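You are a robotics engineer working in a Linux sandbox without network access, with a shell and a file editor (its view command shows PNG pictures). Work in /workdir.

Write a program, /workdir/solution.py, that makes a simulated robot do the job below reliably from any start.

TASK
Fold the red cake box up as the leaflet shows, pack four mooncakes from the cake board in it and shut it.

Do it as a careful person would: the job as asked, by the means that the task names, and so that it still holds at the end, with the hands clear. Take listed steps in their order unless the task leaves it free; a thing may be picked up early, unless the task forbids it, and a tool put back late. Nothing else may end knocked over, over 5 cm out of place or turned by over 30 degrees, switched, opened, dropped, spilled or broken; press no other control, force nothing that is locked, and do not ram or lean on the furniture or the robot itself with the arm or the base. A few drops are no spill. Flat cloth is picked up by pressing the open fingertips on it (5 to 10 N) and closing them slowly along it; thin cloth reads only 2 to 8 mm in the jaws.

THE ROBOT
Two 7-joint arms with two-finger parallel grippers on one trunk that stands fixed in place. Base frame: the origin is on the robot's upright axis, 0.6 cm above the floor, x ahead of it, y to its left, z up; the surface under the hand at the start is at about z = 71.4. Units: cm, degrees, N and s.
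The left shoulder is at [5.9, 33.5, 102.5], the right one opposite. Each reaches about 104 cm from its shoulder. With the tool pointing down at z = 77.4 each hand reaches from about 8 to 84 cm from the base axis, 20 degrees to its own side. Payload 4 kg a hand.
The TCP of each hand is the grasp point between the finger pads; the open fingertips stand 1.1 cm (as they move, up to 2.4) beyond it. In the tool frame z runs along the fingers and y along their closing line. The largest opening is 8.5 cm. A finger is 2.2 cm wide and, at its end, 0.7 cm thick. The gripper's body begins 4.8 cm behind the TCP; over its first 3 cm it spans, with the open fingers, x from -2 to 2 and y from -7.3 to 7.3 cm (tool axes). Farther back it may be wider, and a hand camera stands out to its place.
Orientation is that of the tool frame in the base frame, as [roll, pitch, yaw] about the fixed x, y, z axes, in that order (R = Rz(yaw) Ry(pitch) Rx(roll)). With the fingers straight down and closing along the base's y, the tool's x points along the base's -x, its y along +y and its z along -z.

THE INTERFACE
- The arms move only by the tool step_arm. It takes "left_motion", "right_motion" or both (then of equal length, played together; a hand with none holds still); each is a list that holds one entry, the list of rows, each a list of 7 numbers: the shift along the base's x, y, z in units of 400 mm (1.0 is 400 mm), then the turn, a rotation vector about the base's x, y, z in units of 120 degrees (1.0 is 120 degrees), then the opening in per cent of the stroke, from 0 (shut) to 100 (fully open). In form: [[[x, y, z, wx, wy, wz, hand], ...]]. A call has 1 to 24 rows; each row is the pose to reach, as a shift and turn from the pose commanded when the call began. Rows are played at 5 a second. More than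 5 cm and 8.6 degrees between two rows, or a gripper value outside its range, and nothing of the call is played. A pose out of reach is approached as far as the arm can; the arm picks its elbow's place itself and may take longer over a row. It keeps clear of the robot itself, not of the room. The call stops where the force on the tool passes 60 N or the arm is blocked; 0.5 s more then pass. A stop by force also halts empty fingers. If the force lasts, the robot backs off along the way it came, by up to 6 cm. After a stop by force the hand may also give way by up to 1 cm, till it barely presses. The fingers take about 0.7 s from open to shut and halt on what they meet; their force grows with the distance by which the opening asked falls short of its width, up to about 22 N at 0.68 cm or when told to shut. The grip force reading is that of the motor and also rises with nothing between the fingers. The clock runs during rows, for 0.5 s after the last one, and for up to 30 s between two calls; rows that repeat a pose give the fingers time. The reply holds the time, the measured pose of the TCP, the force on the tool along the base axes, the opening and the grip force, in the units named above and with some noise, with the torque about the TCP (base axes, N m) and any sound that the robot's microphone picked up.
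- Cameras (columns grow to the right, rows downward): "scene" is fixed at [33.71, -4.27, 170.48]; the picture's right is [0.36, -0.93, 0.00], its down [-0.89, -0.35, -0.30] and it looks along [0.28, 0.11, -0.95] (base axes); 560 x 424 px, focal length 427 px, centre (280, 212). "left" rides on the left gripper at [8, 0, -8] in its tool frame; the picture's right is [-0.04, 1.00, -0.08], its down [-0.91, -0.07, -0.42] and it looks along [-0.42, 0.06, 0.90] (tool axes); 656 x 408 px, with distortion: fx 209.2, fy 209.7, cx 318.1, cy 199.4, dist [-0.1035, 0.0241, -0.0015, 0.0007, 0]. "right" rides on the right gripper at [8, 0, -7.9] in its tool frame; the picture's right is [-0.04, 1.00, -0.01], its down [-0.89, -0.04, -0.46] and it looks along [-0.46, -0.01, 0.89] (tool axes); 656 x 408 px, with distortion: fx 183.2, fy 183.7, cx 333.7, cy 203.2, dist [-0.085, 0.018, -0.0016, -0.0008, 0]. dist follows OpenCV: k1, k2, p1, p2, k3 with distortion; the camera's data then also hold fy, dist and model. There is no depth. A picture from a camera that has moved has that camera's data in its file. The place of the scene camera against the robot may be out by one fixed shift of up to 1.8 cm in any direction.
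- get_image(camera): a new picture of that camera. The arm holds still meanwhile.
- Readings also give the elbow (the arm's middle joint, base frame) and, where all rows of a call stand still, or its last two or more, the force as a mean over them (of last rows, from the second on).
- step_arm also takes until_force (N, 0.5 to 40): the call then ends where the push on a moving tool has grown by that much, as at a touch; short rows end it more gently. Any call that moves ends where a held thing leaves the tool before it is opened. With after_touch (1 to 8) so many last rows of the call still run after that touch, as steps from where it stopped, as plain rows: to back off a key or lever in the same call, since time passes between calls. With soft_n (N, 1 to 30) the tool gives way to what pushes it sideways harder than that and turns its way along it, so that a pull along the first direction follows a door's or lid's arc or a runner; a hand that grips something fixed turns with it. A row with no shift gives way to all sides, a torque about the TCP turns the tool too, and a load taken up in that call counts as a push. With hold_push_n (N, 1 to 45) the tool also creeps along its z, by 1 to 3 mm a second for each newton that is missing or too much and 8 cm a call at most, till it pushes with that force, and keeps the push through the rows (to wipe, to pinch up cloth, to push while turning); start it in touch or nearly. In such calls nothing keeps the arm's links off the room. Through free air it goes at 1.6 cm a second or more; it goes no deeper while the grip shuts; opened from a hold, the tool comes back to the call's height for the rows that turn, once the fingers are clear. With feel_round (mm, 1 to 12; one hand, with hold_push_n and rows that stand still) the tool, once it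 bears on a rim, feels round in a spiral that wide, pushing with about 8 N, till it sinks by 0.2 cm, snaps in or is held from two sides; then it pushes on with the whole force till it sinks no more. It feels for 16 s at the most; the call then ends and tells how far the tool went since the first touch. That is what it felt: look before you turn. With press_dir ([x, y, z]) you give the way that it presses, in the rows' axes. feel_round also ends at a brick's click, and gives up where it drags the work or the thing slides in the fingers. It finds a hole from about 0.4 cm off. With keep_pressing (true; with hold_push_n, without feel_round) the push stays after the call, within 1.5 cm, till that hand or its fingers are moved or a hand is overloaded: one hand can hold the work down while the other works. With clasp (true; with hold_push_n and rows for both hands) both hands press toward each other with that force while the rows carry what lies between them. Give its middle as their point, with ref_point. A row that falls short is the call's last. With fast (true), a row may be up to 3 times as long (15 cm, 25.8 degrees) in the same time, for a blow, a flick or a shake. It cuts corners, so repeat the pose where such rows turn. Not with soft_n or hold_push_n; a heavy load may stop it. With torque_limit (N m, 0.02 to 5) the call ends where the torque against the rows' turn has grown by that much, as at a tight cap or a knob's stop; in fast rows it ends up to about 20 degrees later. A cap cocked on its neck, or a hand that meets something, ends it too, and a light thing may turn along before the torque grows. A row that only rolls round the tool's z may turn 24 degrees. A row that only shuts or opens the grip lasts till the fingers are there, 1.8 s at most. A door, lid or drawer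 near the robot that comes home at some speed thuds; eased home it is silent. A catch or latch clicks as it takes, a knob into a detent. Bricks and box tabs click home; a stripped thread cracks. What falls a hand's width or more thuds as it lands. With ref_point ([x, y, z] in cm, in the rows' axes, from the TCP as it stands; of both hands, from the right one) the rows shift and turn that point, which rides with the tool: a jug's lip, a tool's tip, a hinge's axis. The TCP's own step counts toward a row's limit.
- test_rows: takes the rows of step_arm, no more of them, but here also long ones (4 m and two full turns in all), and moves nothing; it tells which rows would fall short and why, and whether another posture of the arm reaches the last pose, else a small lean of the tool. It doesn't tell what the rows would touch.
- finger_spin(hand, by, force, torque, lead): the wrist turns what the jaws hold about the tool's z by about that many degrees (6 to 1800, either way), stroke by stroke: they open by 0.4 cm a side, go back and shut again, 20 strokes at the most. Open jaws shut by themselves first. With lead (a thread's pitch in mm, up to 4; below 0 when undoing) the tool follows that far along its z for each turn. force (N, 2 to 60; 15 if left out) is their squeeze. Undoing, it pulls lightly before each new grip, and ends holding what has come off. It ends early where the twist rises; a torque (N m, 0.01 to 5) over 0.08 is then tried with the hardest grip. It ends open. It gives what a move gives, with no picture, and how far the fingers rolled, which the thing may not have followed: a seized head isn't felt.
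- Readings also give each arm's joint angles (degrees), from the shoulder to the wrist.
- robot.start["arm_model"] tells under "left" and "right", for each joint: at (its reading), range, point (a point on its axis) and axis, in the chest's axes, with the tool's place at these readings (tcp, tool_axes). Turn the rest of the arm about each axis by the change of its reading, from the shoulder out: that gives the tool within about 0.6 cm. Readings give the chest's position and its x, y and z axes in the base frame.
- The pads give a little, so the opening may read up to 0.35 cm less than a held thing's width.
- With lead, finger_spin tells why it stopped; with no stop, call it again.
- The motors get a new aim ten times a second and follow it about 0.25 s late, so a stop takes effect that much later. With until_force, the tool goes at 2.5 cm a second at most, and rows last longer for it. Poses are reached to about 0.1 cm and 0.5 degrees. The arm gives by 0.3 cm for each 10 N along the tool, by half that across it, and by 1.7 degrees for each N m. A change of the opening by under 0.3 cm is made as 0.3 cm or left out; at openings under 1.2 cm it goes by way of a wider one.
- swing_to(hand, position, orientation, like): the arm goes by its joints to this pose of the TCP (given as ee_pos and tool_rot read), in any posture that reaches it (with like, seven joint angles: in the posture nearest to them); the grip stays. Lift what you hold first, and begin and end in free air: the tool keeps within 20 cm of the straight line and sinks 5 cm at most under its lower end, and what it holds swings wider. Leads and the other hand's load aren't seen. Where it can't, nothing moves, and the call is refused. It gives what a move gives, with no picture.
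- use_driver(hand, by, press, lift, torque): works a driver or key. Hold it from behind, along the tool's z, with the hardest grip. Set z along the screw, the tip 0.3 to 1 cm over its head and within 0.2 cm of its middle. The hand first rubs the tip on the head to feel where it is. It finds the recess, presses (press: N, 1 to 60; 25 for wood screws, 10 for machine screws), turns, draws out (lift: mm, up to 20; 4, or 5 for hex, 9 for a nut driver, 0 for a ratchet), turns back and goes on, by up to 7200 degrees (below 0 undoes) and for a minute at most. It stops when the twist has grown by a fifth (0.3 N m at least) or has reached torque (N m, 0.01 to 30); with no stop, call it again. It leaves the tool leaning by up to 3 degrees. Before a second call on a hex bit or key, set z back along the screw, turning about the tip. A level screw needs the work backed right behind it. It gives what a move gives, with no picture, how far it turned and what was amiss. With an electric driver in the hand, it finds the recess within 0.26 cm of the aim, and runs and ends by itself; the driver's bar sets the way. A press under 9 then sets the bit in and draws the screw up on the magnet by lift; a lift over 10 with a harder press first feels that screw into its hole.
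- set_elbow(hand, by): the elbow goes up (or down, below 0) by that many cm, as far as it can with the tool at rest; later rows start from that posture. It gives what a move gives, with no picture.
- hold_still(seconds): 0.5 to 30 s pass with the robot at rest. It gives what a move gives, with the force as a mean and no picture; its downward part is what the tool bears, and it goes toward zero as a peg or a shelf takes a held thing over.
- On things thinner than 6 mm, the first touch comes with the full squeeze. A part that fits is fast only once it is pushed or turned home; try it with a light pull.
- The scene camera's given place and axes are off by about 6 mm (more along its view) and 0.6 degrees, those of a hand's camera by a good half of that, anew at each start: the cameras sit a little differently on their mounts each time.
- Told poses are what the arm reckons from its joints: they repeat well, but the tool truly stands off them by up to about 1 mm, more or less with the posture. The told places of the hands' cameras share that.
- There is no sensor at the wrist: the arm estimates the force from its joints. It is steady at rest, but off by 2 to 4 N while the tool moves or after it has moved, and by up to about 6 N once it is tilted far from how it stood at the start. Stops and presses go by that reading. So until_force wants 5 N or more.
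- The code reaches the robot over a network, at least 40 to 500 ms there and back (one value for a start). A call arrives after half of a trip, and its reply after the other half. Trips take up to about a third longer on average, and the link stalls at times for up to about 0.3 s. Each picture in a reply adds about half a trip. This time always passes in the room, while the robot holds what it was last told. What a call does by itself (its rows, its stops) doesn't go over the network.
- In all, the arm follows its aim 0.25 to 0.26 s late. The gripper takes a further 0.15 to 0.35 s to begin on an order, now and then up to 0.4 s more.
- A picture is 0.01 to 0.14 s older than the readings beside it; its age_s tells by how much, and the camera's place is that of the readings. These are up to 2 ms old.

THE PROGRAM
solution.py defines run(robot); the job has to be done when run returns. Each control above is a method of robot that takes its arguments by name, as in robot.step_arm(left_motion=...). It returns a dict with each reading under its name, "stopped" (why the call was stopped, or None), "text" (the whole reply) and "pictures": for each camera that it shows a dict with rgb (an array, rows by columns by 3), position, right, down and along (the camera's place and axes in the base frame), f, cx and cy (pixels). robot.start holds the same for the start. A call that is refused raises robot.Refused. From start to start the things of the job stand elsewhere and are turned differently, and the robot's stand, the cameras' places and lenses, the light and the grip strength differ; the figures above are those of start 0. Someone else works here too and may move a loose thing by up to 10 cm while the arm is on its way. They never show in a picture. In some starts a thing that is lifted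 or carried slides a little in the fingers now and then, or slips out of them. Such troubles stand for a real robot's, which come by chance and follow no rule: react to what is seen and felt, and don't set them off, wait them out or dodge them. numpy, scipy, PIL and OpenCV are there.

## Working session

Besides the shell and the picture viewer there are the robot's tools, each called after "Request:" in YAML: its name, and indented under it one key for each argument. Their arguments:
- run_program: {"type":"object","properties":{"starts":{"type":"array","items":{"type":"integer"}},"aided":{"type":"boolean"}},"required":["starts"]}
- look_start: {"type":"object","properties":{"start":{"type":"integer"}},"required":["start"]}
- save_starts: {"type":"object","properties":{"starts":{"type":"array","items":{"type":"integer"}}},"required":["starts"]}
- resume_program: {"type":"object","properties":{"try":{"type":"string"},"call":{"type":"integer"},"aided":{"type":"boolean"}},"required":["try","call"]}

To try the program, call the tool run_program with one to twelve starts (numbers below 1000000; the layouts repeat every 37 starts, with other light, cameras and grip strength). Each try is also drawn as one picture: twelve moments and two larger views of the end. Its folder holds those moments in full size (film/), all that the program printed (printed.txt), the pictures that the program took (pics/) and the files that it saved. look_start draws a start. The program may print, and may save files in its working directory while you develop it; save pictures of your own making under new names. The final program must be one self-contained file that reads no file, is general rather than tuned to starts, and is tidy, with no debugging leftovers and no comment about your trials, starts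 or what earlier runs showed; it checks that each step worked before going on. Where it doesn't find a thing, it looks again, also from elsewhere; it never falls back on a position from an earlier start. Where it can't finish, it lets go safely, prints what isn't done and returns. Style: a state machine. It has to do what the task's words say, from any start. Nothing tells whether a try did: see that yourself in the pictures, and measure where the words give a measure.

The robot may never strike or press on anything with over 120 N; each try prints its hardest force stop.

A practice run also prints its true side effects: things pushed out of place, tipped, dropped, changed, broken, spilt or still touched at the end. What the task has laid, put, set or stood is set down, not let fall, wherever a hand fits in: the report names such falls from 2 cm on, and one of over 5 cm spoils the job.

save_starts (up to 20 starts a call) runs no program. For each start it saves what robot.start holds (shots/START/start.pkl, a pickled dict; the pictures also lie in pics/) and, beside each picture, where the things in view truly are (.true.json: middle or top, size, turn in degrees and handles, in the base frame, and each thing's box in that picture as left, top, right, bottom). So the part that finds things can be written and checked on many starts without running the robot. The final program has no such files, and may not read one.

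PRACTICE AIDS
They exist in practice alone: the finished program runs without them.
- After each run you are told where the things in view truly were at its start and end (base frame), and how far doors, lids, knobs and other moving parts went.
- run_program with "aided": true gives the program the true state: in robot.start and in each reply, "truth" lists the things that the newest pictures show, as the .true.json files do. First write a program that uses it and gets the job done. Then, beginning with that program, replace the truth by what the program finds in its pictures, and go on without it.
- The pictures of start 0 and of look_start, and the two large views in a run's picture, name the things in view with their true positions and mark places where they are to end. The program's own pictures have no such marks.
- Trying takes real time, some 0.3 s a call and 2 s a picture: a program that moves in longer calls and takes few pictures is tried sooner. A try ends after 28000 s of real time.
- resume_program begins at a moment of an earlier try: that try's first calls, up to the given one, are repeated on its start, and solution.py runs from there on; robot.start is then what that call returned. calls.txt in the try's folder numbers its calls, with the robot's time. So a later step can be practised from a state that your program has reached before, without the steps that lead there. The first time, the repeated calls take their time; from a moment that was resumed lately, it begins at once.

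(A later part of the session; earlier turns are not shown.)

```bash
cd /workdir && cat src/p5_job.py
```

```text
# ----------------------------------------------------------------------------------- the job

TABLE_GUESS = 71.4
TRIES = 4
DONE = 'done'
LOCKED = {'front': 90, 'rim': 87, 'inner': 93, 'left side': 91, 'right side': 91,
          'left front ear': 90, 'right front ear': 90}


def require(condition, complaint):
    if not condition:
        raise Setback(complaint)


class Workplace:
    """What all the states share: the arms, the cameras, the box as last seen, and common moves."""

    def __init__(self, robot):
        self.robot = robot
        self.arms = Arms(robot)
        self.mounts = {hand: np.zeros(6) for hand in OTHER}
        self.red_levels = dict.fromkeys(OTHER, 0.55)
        self.box = None
        self.table = None
        self.loose = set()

    # -- looking

    def view(self, hand):
        view = View(self.robot.get_image(camera=hand)['pictures'][hand], self.mounts[hand])
        view.set_red_level(self.red_levels[hand])
        return view

    def look(self, *hands, folds=None):
        """Find the box anew. folds names creases that were just worked, with angles to try."""
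        views = [self.view(hand) for hand in hands]
        folds = folds or {}
        doubts = {**POSE_DOUBT, **dict.fromkeys(sorted(self.loose), 3), **dict.fromkeys(folds, 6)}

        def fitted(box):
            box = refine(views, search_folds(views, box, folds), doubts)[0]
            return np.mean([view.agreement(box) for view in views]), box

        quality, box = fitted(self.box)
        if quality < 0.9:
            other_quality, other = fitted(search_pose(views[0], self.box, 13, 32, 1))
            if other_quality > quality:
                quality, box = other_quality, other
        require(quality > 0.5, 'the box does not look as it should')
        self.box = box
        return box

    def inspect(self, folds=None):
        """Look at the box from both sides, with the hands off it."""
        self.stand_by(LEFT, RIGHT)
        self.look(LEFT, RIGHT, folds=folds)
        self.loose |= set(folds or ())
        return self.box

    # -- moving

    def park(self, hand):
        y = -24 if hand == RIGHT else np.clip(self.box['y'] + 30, 36, 54)
        self.arms.travel(hand, Pose(vec(46, y, TABLE_GUESS + 26), upright(-X)))

    def stand_by(self, *hands):
        """Bring hands to their waiting places, above and beside the box."""
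        for hand in hands:
            spot = self.box.origin + (-1, -SIGN[hand] * 20, 17)
            self.arms.travel(hand, self.arms.reaching(hand, spot, upright(-X)))

    def outward(self, hand):
        return SIGN[hand] * self.box.ex

    def hold(self, hand, spot, rotation, press, side=0):
        """Pin the box to the table: press the fingertips on a spot, aiming press cm under it."""
        def above(height):
            return self.arms.reaching(hand, self.box.point(*spot) + height * Z, rotation, side)

        for _ in range(TRIES):
            self.stand_by(OTHER[hand])
            self.arms.travel(hand, above(12 - spot[2]))
            before = self.box.pose
            if np.all(abs(self.look(OTHER[hand]).pose - before) < (1.5, 1.5, 5)):
                break
        self.arms.travel(hand, above(11 - spot[2]), above(0.7), step=1.5)
        self.arms.move(hand, above(-press), step=0.6)
        require(self.arms.give(hand)[2] > press - 0.5, 'the box is not under the fingers')
        return self.look(OTHER[hand])

    def hold_floor(self, hand, y, away):
        """Pin the box by its floor, with the hand leaning away from the work."""
        camera_side = max(np.cross(Z, away), np.cross(away, Z), key=lambda v: v @ heading(180 - 65 * SIGN[hand]))
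        return self.hold(hand, (0, y, CARD), leaning(upright(camera_side), away, 25), 1.8)

    def lift_off(self, hand):
        aim = self.arms.aim[hand]
        self.arms.move(hand, aim.shifted(2.4 * Z), step=0.8)
        clear = self.arms.reaching(hand, vec(*aim.tip[:2], self.box['z'] + 12), aim.rotation)
        self.arms.move(hand, clear._replace(gap=aim.gap), step=2)

    def let_go(self):
        """Draw both hands back along their fingers; the one that pins the box goes last."""
        arms = self.arms
        for hand in sorted(OTHER, key=lambda h: arms.give(h)[2]):
            pose = arms.measured(hand)
            if self.box and pose.tip[2] < self.box['z'] + 24:
                try:
                    if pose.gap == 0 and arms.opening(hand) > 0.1:
                        arms.grip(hand, 3)
                    pose = arms.measured(hand)
                    back = pose.shifted(0.5 * Z - 9 * pose.rotation[:, 2])
                    arms.move(hand, pose.shifted(0.5 * Z), back, back.shifted(4 * Z), step=1)
                except (Setback, self.robot.Refused) as trouble:
                    print(f'The {hand} hand could not draw back all the way: {trouble}')

    def slide_box(self, *needs):
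        """Slide the box with the left hand to where the coming work can best be done."""
        arms = self.arms
        for _ in range(TRIES):
            goal = self.table.best_pose(needs, arms.shoulders)
            now, best = self.table.awkwardness([self.box.pose, goal], needs[0], arms.shoulders)
            if now < best + 2:
                return
            self.park(RIGHT)
            self.drag(goal)
        raise Setback('the box does not follow the hand')

    def drag(self, goal):
        """Pinch a side wall and lead the box by it along a free route."""
        arms = self.arms
        x = -SIDE_X if self.box['left side'] > 60 else SIDE_X

        def over(pose, height, gap=0):
            box = self.box.moved_to(pose)
            return Pose(box.point(x, 0, height), upright(-box.ey), gap)

        self.stand_by(LEFT)
        start = self.look(LEFT).pose
        arms.travel(LEFT, over(start, 10, 3.5), over(start, 1.6, 3.5), step=2)
        arms.move(LEFT, over(start, 1.6), dwell=4)
        require(0.05 < arms.opening(LEFT) < 0.6, 'the wall is not between the fingers')
        route = self.table.route(start, goal)
        arms.move(LEFT, *(over(pose, 1.8) for pose in (start, *route)), step=1.2, dwell=1)
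        arms.move(LEFT, over(goal, 1.6), over(goal, 1.6, 3.5), dwell=3)
        self.lift_off(LEFT)
        self.box = self.box.moved_to(goal)
        self.inspect()


class Survey(Workplace):
    """The states that find the blank and the table and measure how the cameras sit."""

    LOOKOUTS = ((48, 16), (56, 28), (54, 2))

    def find_box(self):
        self.park(RIGHT)
        for x, y in self.LOOKOUTS:
            self.arms.travel(LEFT, Pose(vec(x, y, TABLE_GUESS + 30), upright(-X)))
            view = self.view(LEFT)
            box = find_blank(view, TABLE_GUESS)
            if view.agreement(box) > 0.8:
                self.box, self.red_levels[LEFT] = box, view.red_level
                return
        raise Setback('the flat box is nowhere in sight')

    def feel_table(self):
        """Take the table's height from a touch on the box's floor."""
        arms = self.arms
        spot = Pose(self.box.point(0, 0, CARD), upright(-X))
        arms.travel(LEFT, spot.shifted(10 * Z), spot.shifted(3 * Z))
        touched = arms.move(LEFT, spot.shifted(-2.5 * Z), step=0.25, until_force=8)
        tip = arms.measured(LEFT).tip
        arms.travel(LEFT, spot.shifted(20 * Z))
        require(touched, 'the table is not where it seemed')
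        self.box = self.box.changed({'z': tip[2] - CARD})
        require(np.linalg.norm(self.look(LEFT).origin - tip) < 6, 'the box has been moved')

    def calibrate(self, hand, azimuths):
        """Fit the camera's mount to pictures of the flat blank, taken with the hand turned about."""
        views = []
        for azimuth, (y, height) in zip(azimuths, ((0, 14), (7, 27), (12, 17))):
            spot = self.box.point(0, y, height)
            self.arms.travel(hand, self.arms.reaching(hand, spot, upright(heading(azimuth))))
            views.append(self.view(hand))
        self.red_levels[hand] = np.median([learn_red_level(view, self.box) for view in views])
        for view in views:
            view.set_red_level(self.red_levels[hand])
        box, mount = refine(views, self.box, POSE_DOUBT, np.zeros(6))
        if min(view.agreement(box) for view in views) < 0.8:
            self.box = find_blank(views[-1], box['z']).changed({'z': box['z']})
            raise Setback('the box has been moved')
        self.box, self.mounts[hand] = box, mount
        return views

    def map_table(self):
        self.park(RIGHT)
        views = self.calibrate(LEFT, (180, 340, 260))
        self.park(LEFT)
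        views += [self.view(LEFT), *self.calibrate(RIGHT, (20, 100, 180))]
        self.table = TableMap(views, self.box)
        self.stand_by(RIGHT)


class Tray(Workplace):
    """The states that fold the tray: the leaflet's pictures 2 to 5.

    A crease springs back to about two thirds of its fold, so each is folded well past its end.
    """

    def prise_up(self, hand, hinge, outward, width, rotation, top, pull):
        """Raise a panel that lies flat: press on its cut edge and carry that up by friction."""
        arms, holder = self.arms, OTHER[hand]
        side = -np.sign(rotation[:, 0] @ outward)

        def at(u, z):
            return arms.reaching(hand, hinge + u * outward + z * Z, rotation, side)

        def corner():
            return arms.measured(hand).tip - FINGER_HALF * outward - hinge

        arms.travel(hand, at(width + 0.8, 9), at(width + 0.8, 1), step=3)
        arms.move(hand, at(width + 0.8, -0.25), step=0.5)
        hinge = hinge + corner()[2] * Z
        arms.move(hand, at(width + 0.8, -0.1), at(width, -0.1), step=0.5)
        pinned = arms.aim[holder]
        arms.move_both({hand: at(width - 1.7, -0.1), holder: pinned.shifted(pull * outward)}, 5)
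        pivot = vec(corner() @ outward - width, CARD / 2)

        def arc(angle):
            push = min(angle / 4, 4) * polar(angle + 90) - np.interp(angle, [30, 50], [21, 16]) * polar(angle)
            return at(*(pivot + width * polar(angle) - CARD / 2 * polar(angle + 90) + push * (0.08, 0.05)))

        arms.move(hand, *map(arc, range(0, top + 1, 4)), step=0.5, dwell=4)
        arms.move_both({hand: at(width + 1, width * polar(top)[1]), holder: pinned}, 5)
        arms.move(hand, at(width + 1.2, 0.3), step=1)

    def fold_first_side(self):
        """Fold the side that is the easier to get at as the blank lies."""
        box, table, shoulders = self.box, self.table, self.arms.shoulders

        def difficulty(option):
            side, away = option
            worker, holder = box.origin + 14 * self.outward(side), box.origin + 14 * away
            stretch = [np.linalg.norm((p - shoulders[h])[:2]) - REACH for h, p in ((LEFT, worker), (RIGHT, holder))]
            wanting = [*stretch, 1 - table.depth(worker[:2]), 4 - table.room(worker[None, :2])[0]]
            return (np.maximum(wanting, 0) ** 2).sum() + (holder - worker)[1] / 2 + 12 * away @ self.outward(side)

        side, away = min(((side, turn(Z, swing) @ -self.outward(side))
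                          for side in OTHER for swing in range(-40, 41, 10)), key=difficulty)
        self.fold_side(side, LEFT, away)

    def fold_second_side(self):
        side = min(OTHER, key=lambda s: self.box[s + ' side'])
        self.fold_side(side, side, -self.outward(side))

    def fold_side(self, side, hand, away):
        arms, name = self.arms, side + ' side'
        box = self.hold_floor(OTHER[hand], 0, away)
        outward = self.outward(side)
        hinge = box.origin + SIDE_X * outward

        def at(u, z, lean=0):
            return arms.reaching(hand, hinge + u * outward + z * Z, leaning(upright(-outward), outward, lean), 1)

        def arc(angle):
            return at(*behind_panel(3.6, angle), np.interp(angle, [50, 95], [0, 20]))

        if box[name] < 12:
            self.prise_up(hand, hinge, outward, 4.35, upright(-outward), 48, 0.5)
        else:
            arms.travel(hand, at(5.6, 9), at(5.6, 0.4), step=2)
        arms.move(hand, at(4, 0.3), *map(arc, np.linspace(15, 162, 24)), step=0.7)
        arms.wait(4)
        arms.move(hand, *map(arc, (125, 100, 80, 65)), at(7, 9), step=1.5)
        self.lift_off(OTHER[hand])
        self.box = box.changed({name: 90})
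        require(self.inspect({name: range(0, 91, 10)})[name] > 72, f'the {name} is not up')

    def fold_ear(self, hand, end):
        arms, name, wall = self.arms, f'{hand} {end} ear', hand + ' side'
        sign = 1 if end == 'back' else -1
        box = self.hold_floor(OTHER[hand], -4 * sign, -self.outward(hand))

        def at(u, v, z):
            """The finger's middle, 1.5 cm up from its tip, u outside the wall and v beyond its end."""
            point = box.point(SIGN[hand] * (SIDE_X + u), sign * (EAR_Y + v), z)
            rotation = arms.in_reach(hand, point, upright(-box.ey), box.ex)
            return Pose(point + 1.5 * rotation[:, 2], rotation)

        def arc(angle, z=2.7):
            return at(*(3.9 * polar(90 + angle) + 1.3 * polar(angle)), z)

        arms.travel(hand, arc(-60, 8.5))
        arms.travel(hand, arc(-60), step=1.5)
        arms.move(hand, *map(arc, range(-48, 161, 8)))
        arms.wait(3)
        arms.move(hand, *map(arc, (135, 110, 90, 70, 60)), arc(60, 8.5), at(3.8, -4, 8.5))
        arms.move(hand, at(3.8, -4, 4), at(1.15, -4, 4), step=1, dwell=3)
        arms.move(hand, at(3.8, -4, 4), at(6, -4, 10), step=1.5)
        self.lift_off(OTHER[hand])
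        self.box = box.changed({name: 90, wall: 90})
        box = self.inspect({name: range(0, 91, 15), wall: range(60, 91, 10)})
        require(box[name] > 55 and box[wall] > 75, f'the {name} is not folded in')

    def hold_for_front(self):
        box = self.box
        point = box.point(0, 2.5, CARD)
        options = [leaning(leaning(upright(-box.ex), box.ex, 8 + t), box.ey, 20 - t) for t in range(25)]
        rotation = min(options, key=lambda r: max(self.arms.stretch(RIGHT, point, r), REACH - 2))
        return self.hold(RIGHT, (0, 2.5, CARD), rotation, 1.8)

    def fold_front(self):
        """Curl the front's three creases, then push the front wall upright."""
        arms = self.arms
        box = self.hold_for_front()

        def at(u, z, lean=0):
            return Pose.by_corner(box.point(0, -END_Y - u, z), leaning(upright(-box.ey), -box.ey, lean), -1)

        def curl(angle):
            point = (0, 0.1) + WALL * polar(angle) + 0.7 * polar(2 * angle) + 2.7 * polar(3 * angle + 12)
            return at(*point, min(20, angle * 1.5))

        def push(angle):
            return at(*(3.4 * polar(angle)), np.interp(angle, [15, 30, 55, 85], [20, 30, 25, 0]))

        arms.travel(LEFT, at(10, 10).shifted(-15 * box.ex))
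        if box['front'] + box['rim'] + box['inner'] < 15:
            self.prise_up(LEFT, box.point(0, -12.9, 0), -box.ey, 4.2, upright(-box.ey), 56, 0.9)
        else:
            arms.travel(LEFT, at(10, 10), at(10, 0.4), step=2)
        arms.move(LEFT, at(8.5, 0.3), *map(curl, range(0, 41, 2)), step=0.7)
        arms.wait(2)
        arms.move(LEFT, curl(30), curl(20), at(9, 3, 10), at(8, 0.6, 10), step=1)
        arms.move(LEFT, at(6, 0.7, 15), at(4.7, 0.8, 18), *map(push, range(18, 91, 8)), step=0.7)
        arms.wait(3)
        arms.move(LEFT, at(4, 3), at(6, 5), at(6, 12), at(6, 14).shifted(-15 * box.ex))
        self.lift_off(RIGHT)
        self.box = box.changed({'front': 50, 'rim': 15, 'inner': 25})
        box = self.inspect({'front': range(0, 71, 10), 'rim': (0, 15), 'inner': range(0, 61, 20)})
        require(box['front'] > 35, 'the front wall is not up')

    def roll_inner_wall(self):
        """Draw the inner wall over the ears with one finger, then pinch it till its tabs click."""
        arms = self.arms
        box = self.hold_for_front()

        def at(y, z, gap, lean=0):
            """The inner finger's pad at y, z."""
            rotation = leaning(upright(box.ex), -box.ey, lean)
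            return Pose(box.point(-2.5, y, z) + rotation[:, 1] * gap / 2, rotation, gap)

        arms.travel(LEFT, at(-14.5, 13, 3, 20).shifted(-12 * box.ex), at(-14.5, 11, 3, 20))
        arms.move(LEFT, at(-14.5, 5.8, 3, 20), step=1.5)
        arms.move(LEFT, *(at(y, z, 3, 20) for y, z in ((-11, 6.5), (-8.5, 6.6), (-7, 6.3), (-6, 5.7), (-5.6, 5))),
                  at(-5.4, 4.3, 3.3, 20), step=1)
        clicks = arms.clicks
        for place in ((-5.2, 3.6, 3.5, 20), (-5, 2.8, 3.7, 18), (-4.8, 2, 3.7, 14), (-4.8, 1, 3.7, 5), (-5.7, 0.9, 2.7),
                      (-6.4, 0.8, 2), (-6.9, 0.7, 1.5), (-7.3, 0.6, 1), (-7.8, 0.5, 0), (-7.6, 0.4, 0)):
            arms.move(LEFT, at(*place), step=0.5, dwell=2)
            require(arms.give(LEFT)[2] < 1.6, 'the inner wall jams')
        pinched = arms.opening(LEFT)
        arms.move(LEFT, at(-6.3, 1, 3), dwell=4)
        arms.move(LEFT, at(-6.3, 10, 3), at(-6.3, 14, 3).shifted(-12 * box.ex), step=3)
        self.lift_off(RIGHT)
        self.box = box.changed(LOCKED)
        box = self.inspect({'front': range(50, 91, 10), 'rim': (50, 87), 'inner': (50, 93)})
        require(box['front'] > 80 and (arms.clicks > clicks or 0.6 < pinched < 1.15), 'the inner wall has not locked')
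        self.box = box.changed(LOCKED)
        self.loose -= set(LOCKED)


def behind_panel(radius, angle):
    """The point on the outer face of a panel, folded up by angle, at radius from its hinge."""
    return (0, CARD / 2) + radius * polar(angle) - CARD / 2 * polar(angle + 90)
```

```bash
cd /workdir && cat src/p8_run.py src/p9_dev.py; cat tools/log.sh tools/ov.py
```

```text
class Job(Survey, Tray):
    """The state machine. A state that meets a setback lets go, looks again and has another try."""

    def states(self):
        return {
            'find the box': self.find_box,
            'feel the table': self.feel_table,
            'map the table': self.map_table,
            'fold one side up': self.fold_first_side,
            'turn the box to the hands': partial(self.slide_box, FOR_WALLS, FOR_FRONT, FOR_LID),
            'fold the other side up': self.fold_second_side,
            'fold the right front ear in': partial(self.fold_ear, RIGHT, 'front'),
            'fold the right back ear in': partial(self.fold_ear, RIGHT, 'back'),
            'fold the left front ear in': partial(self.fold_ear, LEFT, 'front'),
            'fold the left back ear in': partial(self.fold_ear, LEFT, 'back'),
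            'make room for the front': partial(self.slide_box, FOR_FRONT, FOR_LID),
            'fold the front wall up': self.fold_front,
            'roll the inner wall in': self.roll_inner_wall,
            'make room for the lid': partial(self.slide_box, FOR_LID),
        }

    def run(self):
        actions = self.states()
        order = [*actions, DONE]
        state, setbacks = order[0], 0
        while state != DONE:
            try:
                actions[state]()
                state, setbacks = order[order.index(state) + 1], 0
            except (Setback, self.robot.Refused) as trouble:
                print(f'Setback at "{state}": {trouble}')
                self.let_go()
                setbacks += 1
                if setbacks == TRIES:
                    print('Not done:', '; '.join(order[order.index(state):-1]))
                    return
        print('The box is folded, packed and shut.')


def run(robot):
    Job(robot).run()


# ======================= development hooks
import pickle, os, traceback
np.set_printoptions(precision=2, suppress=True, linewidth=220)
TN = {'front wall': 'front', 'wall top': 'rim', 'inner wall': 'inner', 'back wall': 'back', 'lid flap': 'flap', 'left lid wing': 'left wing', 'right lid wing': 'right wing'}
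def short(n): return ''.join(w[0] for w in n.split()).upper() if ' ' in n else n[:2]
class Spy:
    def __init__(s, r): s.r = r; s.start = r.start; s.Refused = r.Refused; s.n = 0; s.th = {}; s.cakes = []; s.pics = []; s.log = []
    def __getattr__(s, k):
        def f(**kw):
            rep = getattr(s.r, k)(**kw); s.n += 1
            if k == 'get_image':
                s.pics.append((kw['camera'], s.n, rep['pictures'][kw['camera']]['position']))
                t = rep.get('truth') or []
                if isinstance(t, dict): t = t.get('things', t)
                s.cakes = [q for q in t if q['name'] == 'mooncake']
                for q in t: n = q['name'].replace('red cake box ', ''); s.th[TN.get(n, n)] = q
            else:
                s.th = {}; s.pics = []
                t = [l for l in rep['text'].split('\n') if not l.startswith(('left_', 'right_', 'chest', 'time'))]
                t = [l for l in t if re.search('stop|reach|heard|clear|short|block', l)]
                if t: print(f'   [{s.n}] !!', ' | '.join(t)[:260])
            return rep
        return f
def truth_pose(th):
    PIV = {'left side': (-7.65, 0), 'right side': (7.65, 0), 'front': (0, -8.15), 'back': (0, 8.15)}
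    m = [v for k, v in PIV.items() if k in th]; w = [th[k]['pivot'][:2] for k in PIV if k in th]
    if 'red cake box' in th: m.append((0, 0)); w.append(th['red cake box']['centre'][:2])
    if len(m) < 2: return None
    m = np.array(m, float); w = np.array(w); mc = m - m.mean(0); wc = w - w.mean(0)
    a = np.degrees(np.arctan2((mc[:, 0] * wc[:, 1] - mc[:, 1] * wc[:, 0]).sum(), (mc * wc).sum()))
    return vec(*(w.mean(0) - turn(Z, a)[:2, :2] @ m.mean(0)), a)
_look = Workplace.look; _agree = View.agreement; AG = []
def agreement(v, b): a = _agree(v, b); AG.append(a); return a
View.agreement = agreement
def look(self, *hands, **kw):
    r = self.robot; prior = self.box; AG.clear(); r.pics = []; loose = set(self.loose)
    try: return _look(self, *hands, **kw)
    finally:
        tp = truth_pose(r.th); b = self.box; ang = {k: v['now'] for k, v in r.th.items() if 'now' in v}
        err = '' if tp is None else 'err %s %.1f' % ((b.pose - tp)[:2] @ b.axes[:2, :2], wrap(b['yaw'] - tp[2]))
        show = [k for k in PANELS if k in (kw.get('folds') or ()) or abs(ang.get(k, b[k]) - b[k]) > 8]
        print(f' [{r.n}] look', ''.join(h[0] for h in hands), np.round(b.pose, 1), err, 'ag', np.round(AG, 2), ' '.join(f"{short(k)}={b[k]:.0f}/{ang.get(k, np.nan):.0f}" for k in show), ('TILT %s' % r.th['red cake box']['tilt']) if r.th.get('red cake box', {}).get('tilt') else '')
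        r.log.append(dict(n=r.n, pics=r.pics, prior=prior.state, fit=b.state, kw=kw, loose=loose, pose=tp, ang=ang, mounts=dict(self.mounts), levels=dict(self.red_levels)))
Workplace.look = look
_play = Arms.play
def play(self, paths, **kw):
    try: return _play(self, paths, **kw)
    finally:
        for h in paths:
            g = self.give(h); q = self.reply[h + '_joint angles']
            print(f'      .[{self.robot.n}] {h[0]} tip', np.round(self.measured(h).tip, 1), 'give', g, 'gap', self.opening(h), self.reply[h + '_grip_force'], 'q', np.round(q).astype(int), 'el', np.round(self.reply[h + '_elbow']).astype(int))
Arms.play = play
_states = Job.states
def states(self):
    acts = _states(self); out = {}
    for i, (k, f) in enumerate(acts.items()):
        def g(i=i, k=k, f=f):
            print(f'=== {i} {k} (after call {self.robot.n})'); snap(self, i); f()
            if 'calib' in k or 'map' in k: print('   mounts', self.mounts, self.red_levels, 'z %.2f' % self.box['z'], self.robot.th.get('red cake box', {}).get('centre'), 'edge', self.table.edge)
        if FROM <= i <= TO: out[k] = g
    return out
def snap(self, i):
    d = {k: v for k, v in vars(self).items() if k not in ('robot', 'arms', 'box', 'table')}
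    if not os.path.exists(f'state{i}.pkl'): pickle.dump((d, self.box and self.box.state, self.table and vars(self.table), self.robot.n), open(f'state{i}.pkl', 'wb'))
Job.states = states
def run(robot):
    spy = Spy(robot); job = Job(spy)
    if STATE:
        d, b, t, spy.n = pickle.load(open(f'/workdir/runs/{STATE}/state{FROM}.pkl', 'rb')); vars(job).update(d); job.box = Box(**b)
        if t: job.table = TableMap.__new__(TableMap); vars(job.table).update(t)
    try: job.run(); snap(job, TO + 1); print('=== end after call', spy.n)
    except Exception: print(traceback.format_exc())
    finally:
        pickle.dump(spy.log, open('looks.pkl', 'wb')); print(' ' * 3000)
#!/bin/bash
# log.sh RUNDIR [pattern-to-drop]
grep -v '^ *$' /workdir/runs/$1/printed.txt | grep -v "${2:-^      \.}" | cut -c1-${W:-190}
# ov.py RUN n [n...] : overlay of the fitted model for the looks at these calls
import sys,pickle,glob,json; sys.path.insert(0,'/workdir/tools')
from cam import loadpic
exec(''.join(open(f).read() for f in sorted(glob.glob('/workdir/src/p[0-8]_*.py'))))
np.set_printoptions(precision=2,suppress=True,linewidth=200)
def looks(run):
    L=pickle.load(open(f'/workdir/runs/{run}/looks.pkl','rb')); F={}
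    for f in sorted(glob.glob(f'/workdir/runs/{run}/pics/*.png')):
        F.setdefault(tuple(np.round(json.load(open(f[:-3]+'json'))['position'],2)),[]).append(f)
    for l in L:
        l['files']=[]
        for h,n,p in l['pics']:
            k=min(F,key=lambda k:np.abs(np.array(k)-p).sum()); l['files'].append((h,F[k].pop(0) if len(F[k])>1 else F[k][0]))
    return L
def views(l):
    vs=[]
    for h,f in l['files']:
        v=View(loadpic(f),l['mounts'][h]); v.set_red_level(l['levels'][h]); vs.append(v)
    return vs
def overlay(v,box):
    im=np.clip(v.rgb[:,:,::-1]*1.25,0,255).astype(np.uint8).copy()
    e=(v.score>0)^ndimage.binary_erosion(v.score>0); im[e]=(255,255,0); im[v.score==0]=im[v.score==0]//2+(60,0,0)
    for p in v.outline(box)[1]: cv2.circle(im,tuple(np.round(p).astype(int)),1,(0,255,0),-1)
    return im
def mont(ims,cols=3,sc=.75):
    while len(ims)%cols: ims.append(ims[0]*0)
    cv2.imwrite('/workdir/v/a.png',cv2.resize(np.vstack([np.hstack(ims[i:i+cols]) for i in range(0,len(ims),cols)]),None,fx=sc,fy=sc,interpolation=cv2.INTER_AREA))
if __name__=='__main__':
    ims=[]
    for a in sys.argv[1:]:
        if '_' in a: L=looks(a); continue
        for l in L:
            if l['n']==int(a): ims+=[overlay(v,Box(**l['fit'])) for v in views(l)]
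    mont(ims,min(3,len(ims)) if len(ims)!=4 else 2)
```

```bash
cd /workdir && cat dev/s2.py dev/s3.py
```

```text
def force_go(b, h, *wps, **kw):
    for i in range(3):
        if b.go(h, *wps, **kw): return
        if 'left the tool' not in b.last['stopped']: raise SystemExit
        wps = wps[-1:]
class Pinch:
    def __init__(s, b, hd='right', x=2.5, press=True, ln=0):
        s.b, s.hd, s.x = b, hd, x
        s.W, s.ex, s.ey = frame(b, zt); U = s.ex if hd == 'right' else -s.ex; s.R = lean(tool(-Z, x=-U), U, ln)
        b.go(hd, tip(s.W(x, -7.8, 9), s.R, 3)); chk(b, hd)
        b.go(hd, tip(s.W(x, -7.8, 1.0), s.R, 3), step=1.5); b.go(hd, tip(s.W(x, -7.8, 1.0), s.R, 0), *S2, *S2); b.show(hd, 'pinch')
        if press: s.press()
    def press(s): s.b.go(s.hd, tip(s.W(s.x, -7.8, 0.6), s.R, 0), step=0.5); s.b.show(s.hd, 'press')
    def tilt(s, a):
        T = rot(s.ex, a); o = s.W(s.x, -8.3, 0); return tip(o + T @ (s.W(s.x, -7.8, 1.0) - o), T @ s.R)
    def off(s):
        force_go(s.b, s.hd, tip(s.W(s.x, -7.8, 0.6), s.R, 0)); force_go(s.b, s.hd, *[tip(s.W(s.x, -7.8, 0.8), s.R, 3)] * 4); s.b.go(s.hd, tip(s.W(s.x, -7.8, 9), s.R, 3))
    def L(s, be, x, r, n=0):
        T = rot(s.ex, be); return s.W(x, 8.15, 0.15) + T @ (r * s.ey + n * Z)
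def raise_lid(b):
    W, ex, ey = frame(b, zt)
    Rw = lean(tool(-Z, x=ex), -ex, 55)
    b.go('left', tip(W(-16, -8, 13), tool(-Z, x=ex)), tip(W(-15, 19, 8), Rw)); chk(b, 'left'); b.show('left', full=True)
    k = Pinch(b, press=False)
    b.go('right', *[k.tilt(a) for a in range(3, 22, 3)]); b.show('right', 'tilt', True); b.state('tilt', 'left')
    b.go('left', tip(W(-8.5, 19, 7), Rw), step=2); b.state('under', 'left')
    b.go('right', *[k.tilt(a) for a in range(18, -1, -2)]); b.show('right', 'flat'); b.show('left'); b.state('flat', 'left')
    k.press()
    for be in (45, 60, 75, 88):
        b.go('left', *[tip(k.L(t, -8.7, 14, np.interp(t, [35, 90], [-2.6, -1.4])), Rw) for t in (be - 8, be)], step=1.5); b.show('left', be); b.state(be, 'left')
    wait(b, 3); b.state('held')
    b.go('left', *[tip(k.L(t, -8.7, 14, -2), Rw) for t in (75, 60, 45)], tip(k.L(45, -15, 14, -2), Rw), step=2); b.state('rest', 'left')
    k.off(); b.state('off')

class LidHeld(Held):
    def __init__(s, b, hd, fr, x=0, rho=12):
        s.b, s.hd = b, hd; s.W0, s.ex, s.ey = fr
        s.R = lean(tool(-Z, x=-s.ey), s.ex if hd == 'right' else -s.ex, 25)
        s.arc = lambda a, d=0: tip(s.W0(x, *(A(8.15, 1 + d) + rho * e(a))), s.R)
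        b.go(hd, s.arc(50, 3), s.arc(50)); chk(b, hd)
        b.go(hd, *[s.arc(a) for a in range(45, -1, -5)], step=1.1); b.show(hd, 'lid'); s.t0 = s.W0(x, 8.15 + rho, 1)
        b.go(hd, s.arc(0, -2.5), step=.6); b.show(hd, 'lid pressed')
    def off(s):
        s.b.go(s.hd, *[s.arc(a) for a in range(0, 51, 5)], s.arc(50, 5), step=1.1)
def wing(b, sg):
    wk = 'left' if sg < 0 else 'right'; hd = OTHER[wk]
    fr = W, ex, ey = frame(b, zt); U = sg * ex; Rw = tool(-Z, x=-U)
    H = W(sg * 7.22, 20.5, 0)
    def P(u, z, t=35):
        R = lean(Rw, U, t); return tip(H + u * U + z * Z - 1.1 * R[:, 0], R)
    def do(tag, *w, **kw):
        force_go(b, wk, *w, **kw); b.show(wk, tag); b.state('', wk)
    b.go(wk, tip(W(sg * 16, 0, 12), Rw), P(7, 8), P(6, 3)); chk(b, wk); do('under', P(1.3, 1.5), step=2)
    k = LidHeld(b, hd, fr); b.show(wk); b.state('pressed', wk)
    H = k.W(sg * 7.22, 20.5, 0)
    def arc(th): return P(*(A(0, .15) + np.interp(th, [50, 90, 150], [1.9, 2.4, 2.7]) * e(th) - .15 * e(th + 90)), np.interp(th, [60, 110], [35, 20]))
    do(90, *[arc(t) for t in np.linspace(55, 90, 6)], step=.7)
    do(160, *[arc(t) for t in np.linspace(97, 160, 8)], step=.7)
    do(175, arc(175), P(-2.7, -.3, 20), step=.7); wait(b, 4)
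    do('rel', arc(140), arc(115), arc(90), arc(70), P(7, 9, 20), step=1.5)
    k.off(); b.state('off', wk)
    b.go(wk, tip(W(sg * 16, 8, 14), tool(-Z, x=-ey)))
def flap(b):
    wk, hd = 'left', 'right'
    fr = W, ex, ey = frame(b, zt); Rw = tool(-Z, x=-ey)
    H = W(0, 27.75, 0)
    def P(x, u, z, t):
        R = lean(Rw, -ex, t); return tip(H + x * ex + u * ey + z * Z - 1.1 * R[:, 0], R)
    def do(tag, *w, **kw):
        force_go(b, wk, *w, **kw); b.show(wk, tag); b.state('', wk)
    b.go(wk, tip(W(-16, 8, 12), Rw), P(-14, 1.6, 6, 45)); chk(b, wk); do('under', P(-8, 1.6, .9, 45), P(-4.6, 1.6, .8, 45), step=2); b.show(wk, full=True)
    k = LidHeld(b, hd, fr, 0, 13); b.show(wk); b.state('pressed', wk)
    H = k.W(0, 27.75, 0)
    def arc(th): return P(np.interp(th, [45, 100], [-4.4, -3]), *(A(0, .15) + np.interp(th, [30, 80], [1.9, 2.7]) * e(th) - .15 * e(th + 90)), np.interp(th, [35, 95], [45, 20]))
    do(90, *[arc(t) for t in np.linspace(30, 90, 8)], step=.7)
    do(160, *[arc(t) for t in np.linspace(97, 160, 8)], step=.7)
    do(172, arc(172), step=.7); wait(b, 4)
    do('rel', arc(140), arc(115), arc(90), P(-3, 1, 3.5, 20), P(-3, 1, 7, 20), P(-15, 0, 9, 20), step=1.5)
    k.off(); b.state('off', wk)
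    b.go(wk, tip(W(-16, 8, 14), tool(-Z, x=-ey)))
def flap_face(b):
    wk, hd = 'left', 'right'
    W, ex, ey = frame(b, zt)
    b.go(wk, tip(W(-16, 15, 25), tool(-Z, x=ex), 8)); chk(b, wk)
    k = Held(b, hd, 2, 0, lambda ex, ey: lean(tool(-Z, x=-ey), ex, 25)); W = k.W; ex, ey = k.ex, k.ey
    R0 = lean(tool(-Z, x=ex), -ex, 15)
    def cap(be, g, up=0): return tip(W(-1, 8.15 + 23 * e(be)[0] - g / 2, 23 * e(be)[1] - 1.9 + up), R0, g)
    def face(be, th, g=0, r=1.4):
        c = A(8.15, .15) + 19.55 * e(be) + r * e(be + th) + (max(g, .3) / 2 - .15) * e(be + th + 90); return tip(W(-1, *c), rot(ex, be + th - 90) @ R0, g)
    def do(tag, *w, **kw):
        force_go(b, wk, *w, **kw); b.show(wk, tag)
    b.go(wk, cap(26, 8, 11)); chk(b, wk)
    do('down', cap(26, 8), step=2)
    do('up', *[cap(be, np.interp(be, [50, 86], [8, 3])) for be in np.linspace(30, 86, 10)], step=2)
    do('grip', face(87, 3, 2), *S2, face(87, 3, 1), *S2, face(87, 3), *S2)
    path = lambda t: face(np.interp(t, [3, 70, 145], [87, 35, 25]), t)
    do(92, *[path(t) for t in np.linspace(3, 92, 16)[1:]], step=2); b.show(wk, full=True)
    do('back', *[face(34, t) for t in np.linspace(85, 52, 5)])
    do('open', face(34, 52, 2), *S2, *S2, face(34, 52, 2, 10), tip(W(-18, 5, 20), tool(-Z, x=ex)))
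    k.off(); b.state()
STAGES += [raise_lid, lambda b: wing(b, 1), lambda b: wing(b, -1), flap_face]
def shut(b):
    W, ex, ey = frame(b, zt); wk, hd = 'left', 'right'
    Rw = lean(tool(-Z, x=ex), -ex, 55); d = 7.3
    def C(be, di, x=-4.0, dz=0):
        c = A(8.15, .15) + 4.3 * e(be) + d * e(di) + .15 * e(di - 90) + (4 * e(di) - A(0, 4) if di < 90 else 0)
        c = A(c[0] + np.interp(di, [110, 150], [.55, 0]), max(c[1], .3))
        v = A(8.7, 3.0) - c
        if di >= 150: g, bt = np.hypot(*v), np.degrees(np.arctan2(-v[1], v[0]))
        else: g, bt = np.interp(di, [40, 110, 140], [0, 8.5, 8.5]), np.interp(di, [100, 150], [0, 34])
        R = rot(ex, -bt) @ Rw; c = c + g / 2 * e(-bt)
        return tip(W(x, c[0], c[1] + dz) + 1.1 * R[:, 0], R, g)
    def do(tag, *w, **kw):
        force_go(b, wk, *w, **kw); b.show(wk, tag); b.state('', wk)
    if b.meas(wk)[0][0] > 68: b.go(wk, (b.meas(wk)[0] + A(-4, 18, 0),))
    b.go(wk, tip(W(-16, 12, 16), tool(-Z, x=ex)), C(15, 15, -13, 6), C(15, 15, -12)); chk(b, wk)
    Rs = lean(lean(tool(-Z, x=-ey), ex, 15), -ey, 20)
    def S(z, y=-7.9): return tip(W(-2, y, z) + 1.1 * Rs[:, 0], Rs)
    b.go(hd, S(12)); chk(b, hd); b.go(hd, S(6), step=2); b.go(hd, S(3.8), step=.5); b.show(hd, 'top', True)
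    do('under', C(15, 15, -6), step=2)
    do('up', *[C(min(t, .75 * t + 12), t) for t in range(20, 91, 10)], step=1.5)
    do('125', C(82, 100), C(84, 112), C(85, 125), step=1.5)
    do(152, C(90, 140), C(90, 152), step=.7); b.show(wk, full=True)
    Rv = lean(lean(tool(-Z, x=-ey), ex, 15), -ey, 5)
    def T(al, ph, r=2.5):
        c = A(8.35, 4.45) + 15.3 * e(180 - al) + r * e(180 + ph) + .15 * e(90 + ph); return tip(W(-3, *c) + 1.1 * Rv[:, 0], Rv)
    b.go(hd, S(5.4), S(6.5, -9.5), step=.5); b.state('left alone', wk)
    b.go(hd, S(9, -12), T(28, 10, 6), T(28, -10, 4), T(28, 0)); b.state('above', wk)
    for t0 in (10, 40): b.go(hd, *[T(28, t) for t in range(t0, t0 + 31, 10)], step=.5); b.show(hd); b.state('folded', wk)
    for al, ph in ((24, 90), (18, 102), (12, 104)):
        b.play({wk: b.interp(wk, [C(90, 180 - al)], n=4), hd: b.interp(hd, [T(al, ph)], n=4)}); b.show(wk); b.state(al, wk)
    do(174, C(90, 174), step=.4)
    if (b.meas(wk)[0] - b.cmd[wk][0])[2] > 1.2: raise SystemExit
    b.go(hd, S(5.5, -9), S(9, -12), step=.5); b.state('horn off', wk)
    for a in ((90, 180), (92, 183)): do(a, C(*a), step=.7)
    for dz in (.7, 1.5, 3): do('rel', C(92, 183, dz=dz), step=.5)
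    do('rel', C(90, 180, dz=10), step=1); wait(b, 20); b.state('end', wk)
def cakes(b):
    W, ex, ey = frame(b, zt); h = 'right'
    R = rot(Z, -45) @ tool(-Z, x=-ey)
    for c, (x, y), lo in zip(([49.7, -16.3], [58.5, -15.6], [49.7, -29.2], [56.2, -25.2]), ((-3.1, 3.3), (3.1, 3.3), (-3.1, -2.9), (3.1, -2.9)), (4.7, 4.6, 4.5, 4.4)):
        p = A(*c, 72.7 + .5)
        b.go(h, tip(p + 10 * Z, R, 6), tip(p + 3 * Z, R, 6)); b.go(h, tip(p, R, 6), step=1)
        for g in np.arange(5.0 if lo > 4.65 else 4.8, lo - .01, -.05 if lo > 4.55 else -.1):
            b.go(h, (None, None, pct(g + .5)), (None, None, pct(g)), *S2); print('  g %.2f' % g, b.last[h + '_finger_gap'], b.last[h + '_grip_force'])
        b.go(h, tip(p + 7 * Z, R, g), step=1.5); b.show(h, 'lifted')
        b.go(h, tip(W(x, y, 8), R, g), step=2.5); b.go(h, tip(W(x, y, .8), R, g), step=1); b.show(h, 'down')
        b.go(h, (None, None, pct(5.5)), *S2, tip(W(x, y, 10), R, 5.5), step=2); b.state('', h); print([k['centre'] for k in b.cakes])
STAGES += [cakes, shut]
```

```bash
cd /workdir && cat dev/lib.py
```

```text
import numpy as np, cv2, time, pickle, os, sys
from scipy.spatial.transform import Rotation as Rot
np.set_printoptions(precision=2, suppress=True, linewidth=200)
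A = lambda *a: np.array(a, float)
def unit(v):
    v = np.asarray(v, float); return v / np.linalg.norm(v)
def rot(axis, deg):
    return Rot.from_rotvec(unit(axis) * np.radians(deg)).as_matrix()
def tool(z, x=None, y=None):
    z = unit(z)
    if x is not None:
        x = np.asarray(x, float); x = unit(x - z * (x @ z)); y = np.cross(z, x)
    else:
        y = np.asarray(y, float); y = unit(y - z * (y @ z)); x = np.cross(y, z)
    return np.column_stack([x, y, z])
X, Y, Z = np.eye(3)
class Bot:
    def __init__(s, robot):
        s.r = robot; s.last = robot.start; s.cmd = {}; s.n = 0
        for h in ('left', 'right'):
            s.cmd[h] = [*s.meas(h), min(100, s.last[h + '_finger_gap'] / 8.5 * 100)]
            if s.cmd[h][2] < 6: s.cmd[h][2] = 0
        s.th = {}; s.shown = {}
        s.take(robot.start)
    def take(s, rep):
        if rep.get('truth'):
            t = rep['truth']
            if isinstance(t, dict):
                t = t.get('things', t)
            s.cakes = []
            for k in t:
                if k['name'] == 'mooncake': s.cakes.append(k)
                else: s.th[k['name'].replace('red cake box ', '')] = k
    def meas(s, h):
        return A(*s.last[h + '_ee_pos']), Rot.from_euler('xyz', s.last[h + '_tool_rot'], degrees=True).as_matrix()
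    def force(s, h): return A(*s.last[h + '_contact_force'])
    def sync(s, h): s.cmd[h][:2] = s.meas(h)
    def pic(s, cam):
        rep = s.r.get_image(camera=cam); s.n += 1; s.take(rep)
        return rep['pictures'][cam]
    def interp(s, h, wps, step=4.0, dstep=8.0, n=None):
        p, R, g = s.cmd[h]; out = []
        for w in wps:
            q = p if w[0] is None else np.asarray(w[0], float)
            S = R if len(w) < 2 or w[1] is None else w[1]
            gg = g if len(w) < 3 or w[2] is None else w[2]
            rv = Rot.from_matrix(S @ R.T).as_rotvec()
            k = n or max(1, int(np.ceil(max(np.linalg.norm(q - p) / step, np.degrees(np.linalg.norm(rv)) / dstep) - 1e-6)))
            for i in range(1, k + 1):
                out.append((p + (q - p) * i / k, Rot.from_rotvec(rv * i / k).as_matrix() @ R, gg))
            p, R, g = q, S, gg
        return out
    def play(s, paths, **kw):
        n = max(len(v) for v in paths.values())
        paths = {h: v + [v[-1]] * (n - len(v)) for h, v in paths.items()}
        for i in range(0, n, 24):
            args = {}
            for h, v in paths.items():
                p, R, g = s.cmd[h]
                args[h + '_motion'] = [[[*((q - p) / 40).tolist(), *(np.degrees(Rot.from_matrix(S @ R.T).as_rotvec()) / 120).tolist(), float(gg)] for q, S, gg in v[i:i + 24]]]
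            s.last = s.r.step_arm(**args, **kw); s.n += 1; s.take(s.last); sound(s)
            for h, v in paths.items():
                s.cmd[h] = list(v[i:i + 24][-1])
                if s.last['stopped'] or 'hold_push_n' in kw or 'soft_n' in kw: s.sync(h)
            if s.last['stopped']:
                print('  call', s.n, 'stopped:', s.last['stopped']); return False
        return True
    def go(s, h, *wps, step=4.0, dstep=8.0, **kw):
        return s.play({h: s.interp(h, wps, step, dstep)}, **kw)
    def swing(s, h, p, R, like=None):
        kw = {} if like is None else {'like': [float(a) for a in like]}
        s.last = s.r.swing_to(hand=h, position=[float(a) for a in p], orientation=Rot.from_matrix(R).as_euler('xyz', degrees=True).tolist(), **kw); s.n += 1
        s.sync(h)
    def show(s, h, tag='', full=False):
        p, R = s.meas(h)
        print(f'[{s.n}] {tag} {h[0]} err', p - s.cmd[h][0], 'r %.1f' % np.degrees(Rot.from_matrix(R @ s.cmd[h][1].T).magnitude()), 'F', s.force(h), 'gap', s.last[h + '_finger_gap'], s.last[h + '_grip_force'], *(('p', p, 'q', np.round(s.last[h + '_joint angles']).astype(int), 'el', s.last[h + '_elbow']) if full else ()))
    def box(s):
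        b = s.th['red cake box']
        yaw = b['yaw']
        if 'left side' in s.th and 'right side' in s.th:
            v = A(*s.th['right side']['pivot']) - A(*s.th['left side']['pivot']); yaw = np.degrees(np.arctan2(v[1], v[0]))
        return A(*b['centre']), rot(Z, yaw)
    def state(s, tag='', cam='scene'):
        old = s.th; s.th = {}
        s.pic(cam); b = s.th.get('red cake box', {})
        if 'lid' in s.th and 'back wall' not in s.th:
            t = s.th['lid']; v = A(*(s.th['lid flap']['pivot'] if 'lid flap' in s.th else t['centre'])) - A(*t['pivot']); ey = np.cross(Z, t['axis'])
            s.th['back wall '] = {'now': np.degrees(np.arctan2(-v[2], -v @ ey)) + 180 - t['now']}
        if tag is not None: print(f'[{s.n}]', tag, 'BOX', b.get('centre'), b.get('yaw'), b.get('tilt') or '', ' '.join(f"{''.join(w[0] for w in k.split()).upper()}={v['now']:.0f}" for k, v in sorted(s.th.items()) if 'now' in v and abs(v['now'] - s.shown.get(k, 0)) > 0.6 and not s.shown.update({k: v['now']})))
        s.th = {**old, **s.th}
def ext(g):
    return 1.13 + np.sqrt(5.749 ** 2 - (g / 2 - 0.55) ** 2) - 4.4
def pct(g): return float(np.clip(g / 8.5 * 100, 0, 100))

def run(robot):
    try:
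        main(robot)
    except SystemExit:
        pass
    finally:
        print(' ' * 3000)
PIV = {'left side': (-7.65, 0), 'right side': (7.65, 0), 'front wall': (0, -8.15), 'back wall': (0, 8.15)}
def boxframe(b, zt):
    m = [(0, 0)]; w = [b.th['red cake box']['centre'][:2]]
    for k, v in PIV.items():
        if k in b.th: m.append(v); w.append(b.th[k]['pivot'][:2])
    m = np.array(m, float); w = np.array(w); mc = m - m.mean(0); wc = w - w.mean(0)
    a = np.arctan2((mc[:, 0] * wc[:, 1] - mc[:, 1] * wc[:, 0]).sum(), (mc * wc).sum())
    RB = rot(Z, np.degrees(a)); o = A(*w.mean(0), zt) - RB @ A(*m.mean(0), 0)
    return (lambda x, y, z: o + RB @ A(x, y, z)), RB[:, 0], RB[:, 1]
S2 = ((None,), (None,))
OTHER = {'left': 'right', 'right': 'left'}
def tip(p, R, g=0.0):
    return (np.asarray(p, float) - R[:, 2] * ext(g), R, pct(g))
def lean(R, toward, deg):
    return rot(np.cross(Z, toward), deg) @ R if deg else R
def chk(b, h, tol=0.5):
    p, R = b.meas(h)
    if np.linalg.norm(p - b.cmd[h][0]) > tol or Rot.from_matrix(R @ b.cmd[h][1].T).magnitude() > 0.04 or b.last['stopped']:
        b.show(h, 'NOT REACHED', True); print([l for l in b.last['text'].split('\n') if not l.startswith(('left_', 'right_', 'chest', 'time'))])
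        for dz in (0, 2, -2):
            r = b.r.test_rows(**{h + '_motion': [[[0, 0, dz / 40, 0, 0, 0, b.cmd[h][2]]]]}); print({k: v for k, v in r.items() if k not in ('pictures', 'truth')})
        b.show(OTHER[h], 'other', True)
        raise SystemExit
def elbow(b, h, by=20):
    b.last = b.r.set_elbow(hand=h, by=by); b.n += 1
def sound(b):
    t = [l for l in b.last['text'].split('\n') if 'sound' in l or 'click' in l or 'hear' in l]
    if t: print('   SOUND', t)
def wait(b, s):
    b.last = b.r.hold_still(seconds=s); b.n += 1; sound(b)
def frame(b, zt):
    b.state(None)
    return boxframe(b, zt)
def hold(b, hd, p, R, up=3):
    q, S, g = b.cmd[hd]
    if q[2] < p[2] + 3: b.go(hd, (q + (1.6 + up) * Z,), step=1)
    b.go(hd, tip(p + up * Z, R)); chk(b, hd)
    b.go(hd, tip(p + 1 * Z, R), tip(p - 1.3 * Z, R), step=0.6)
def e(a): return A(np.cos(np.radians(a)), np.sin(np.radians(a)))
```

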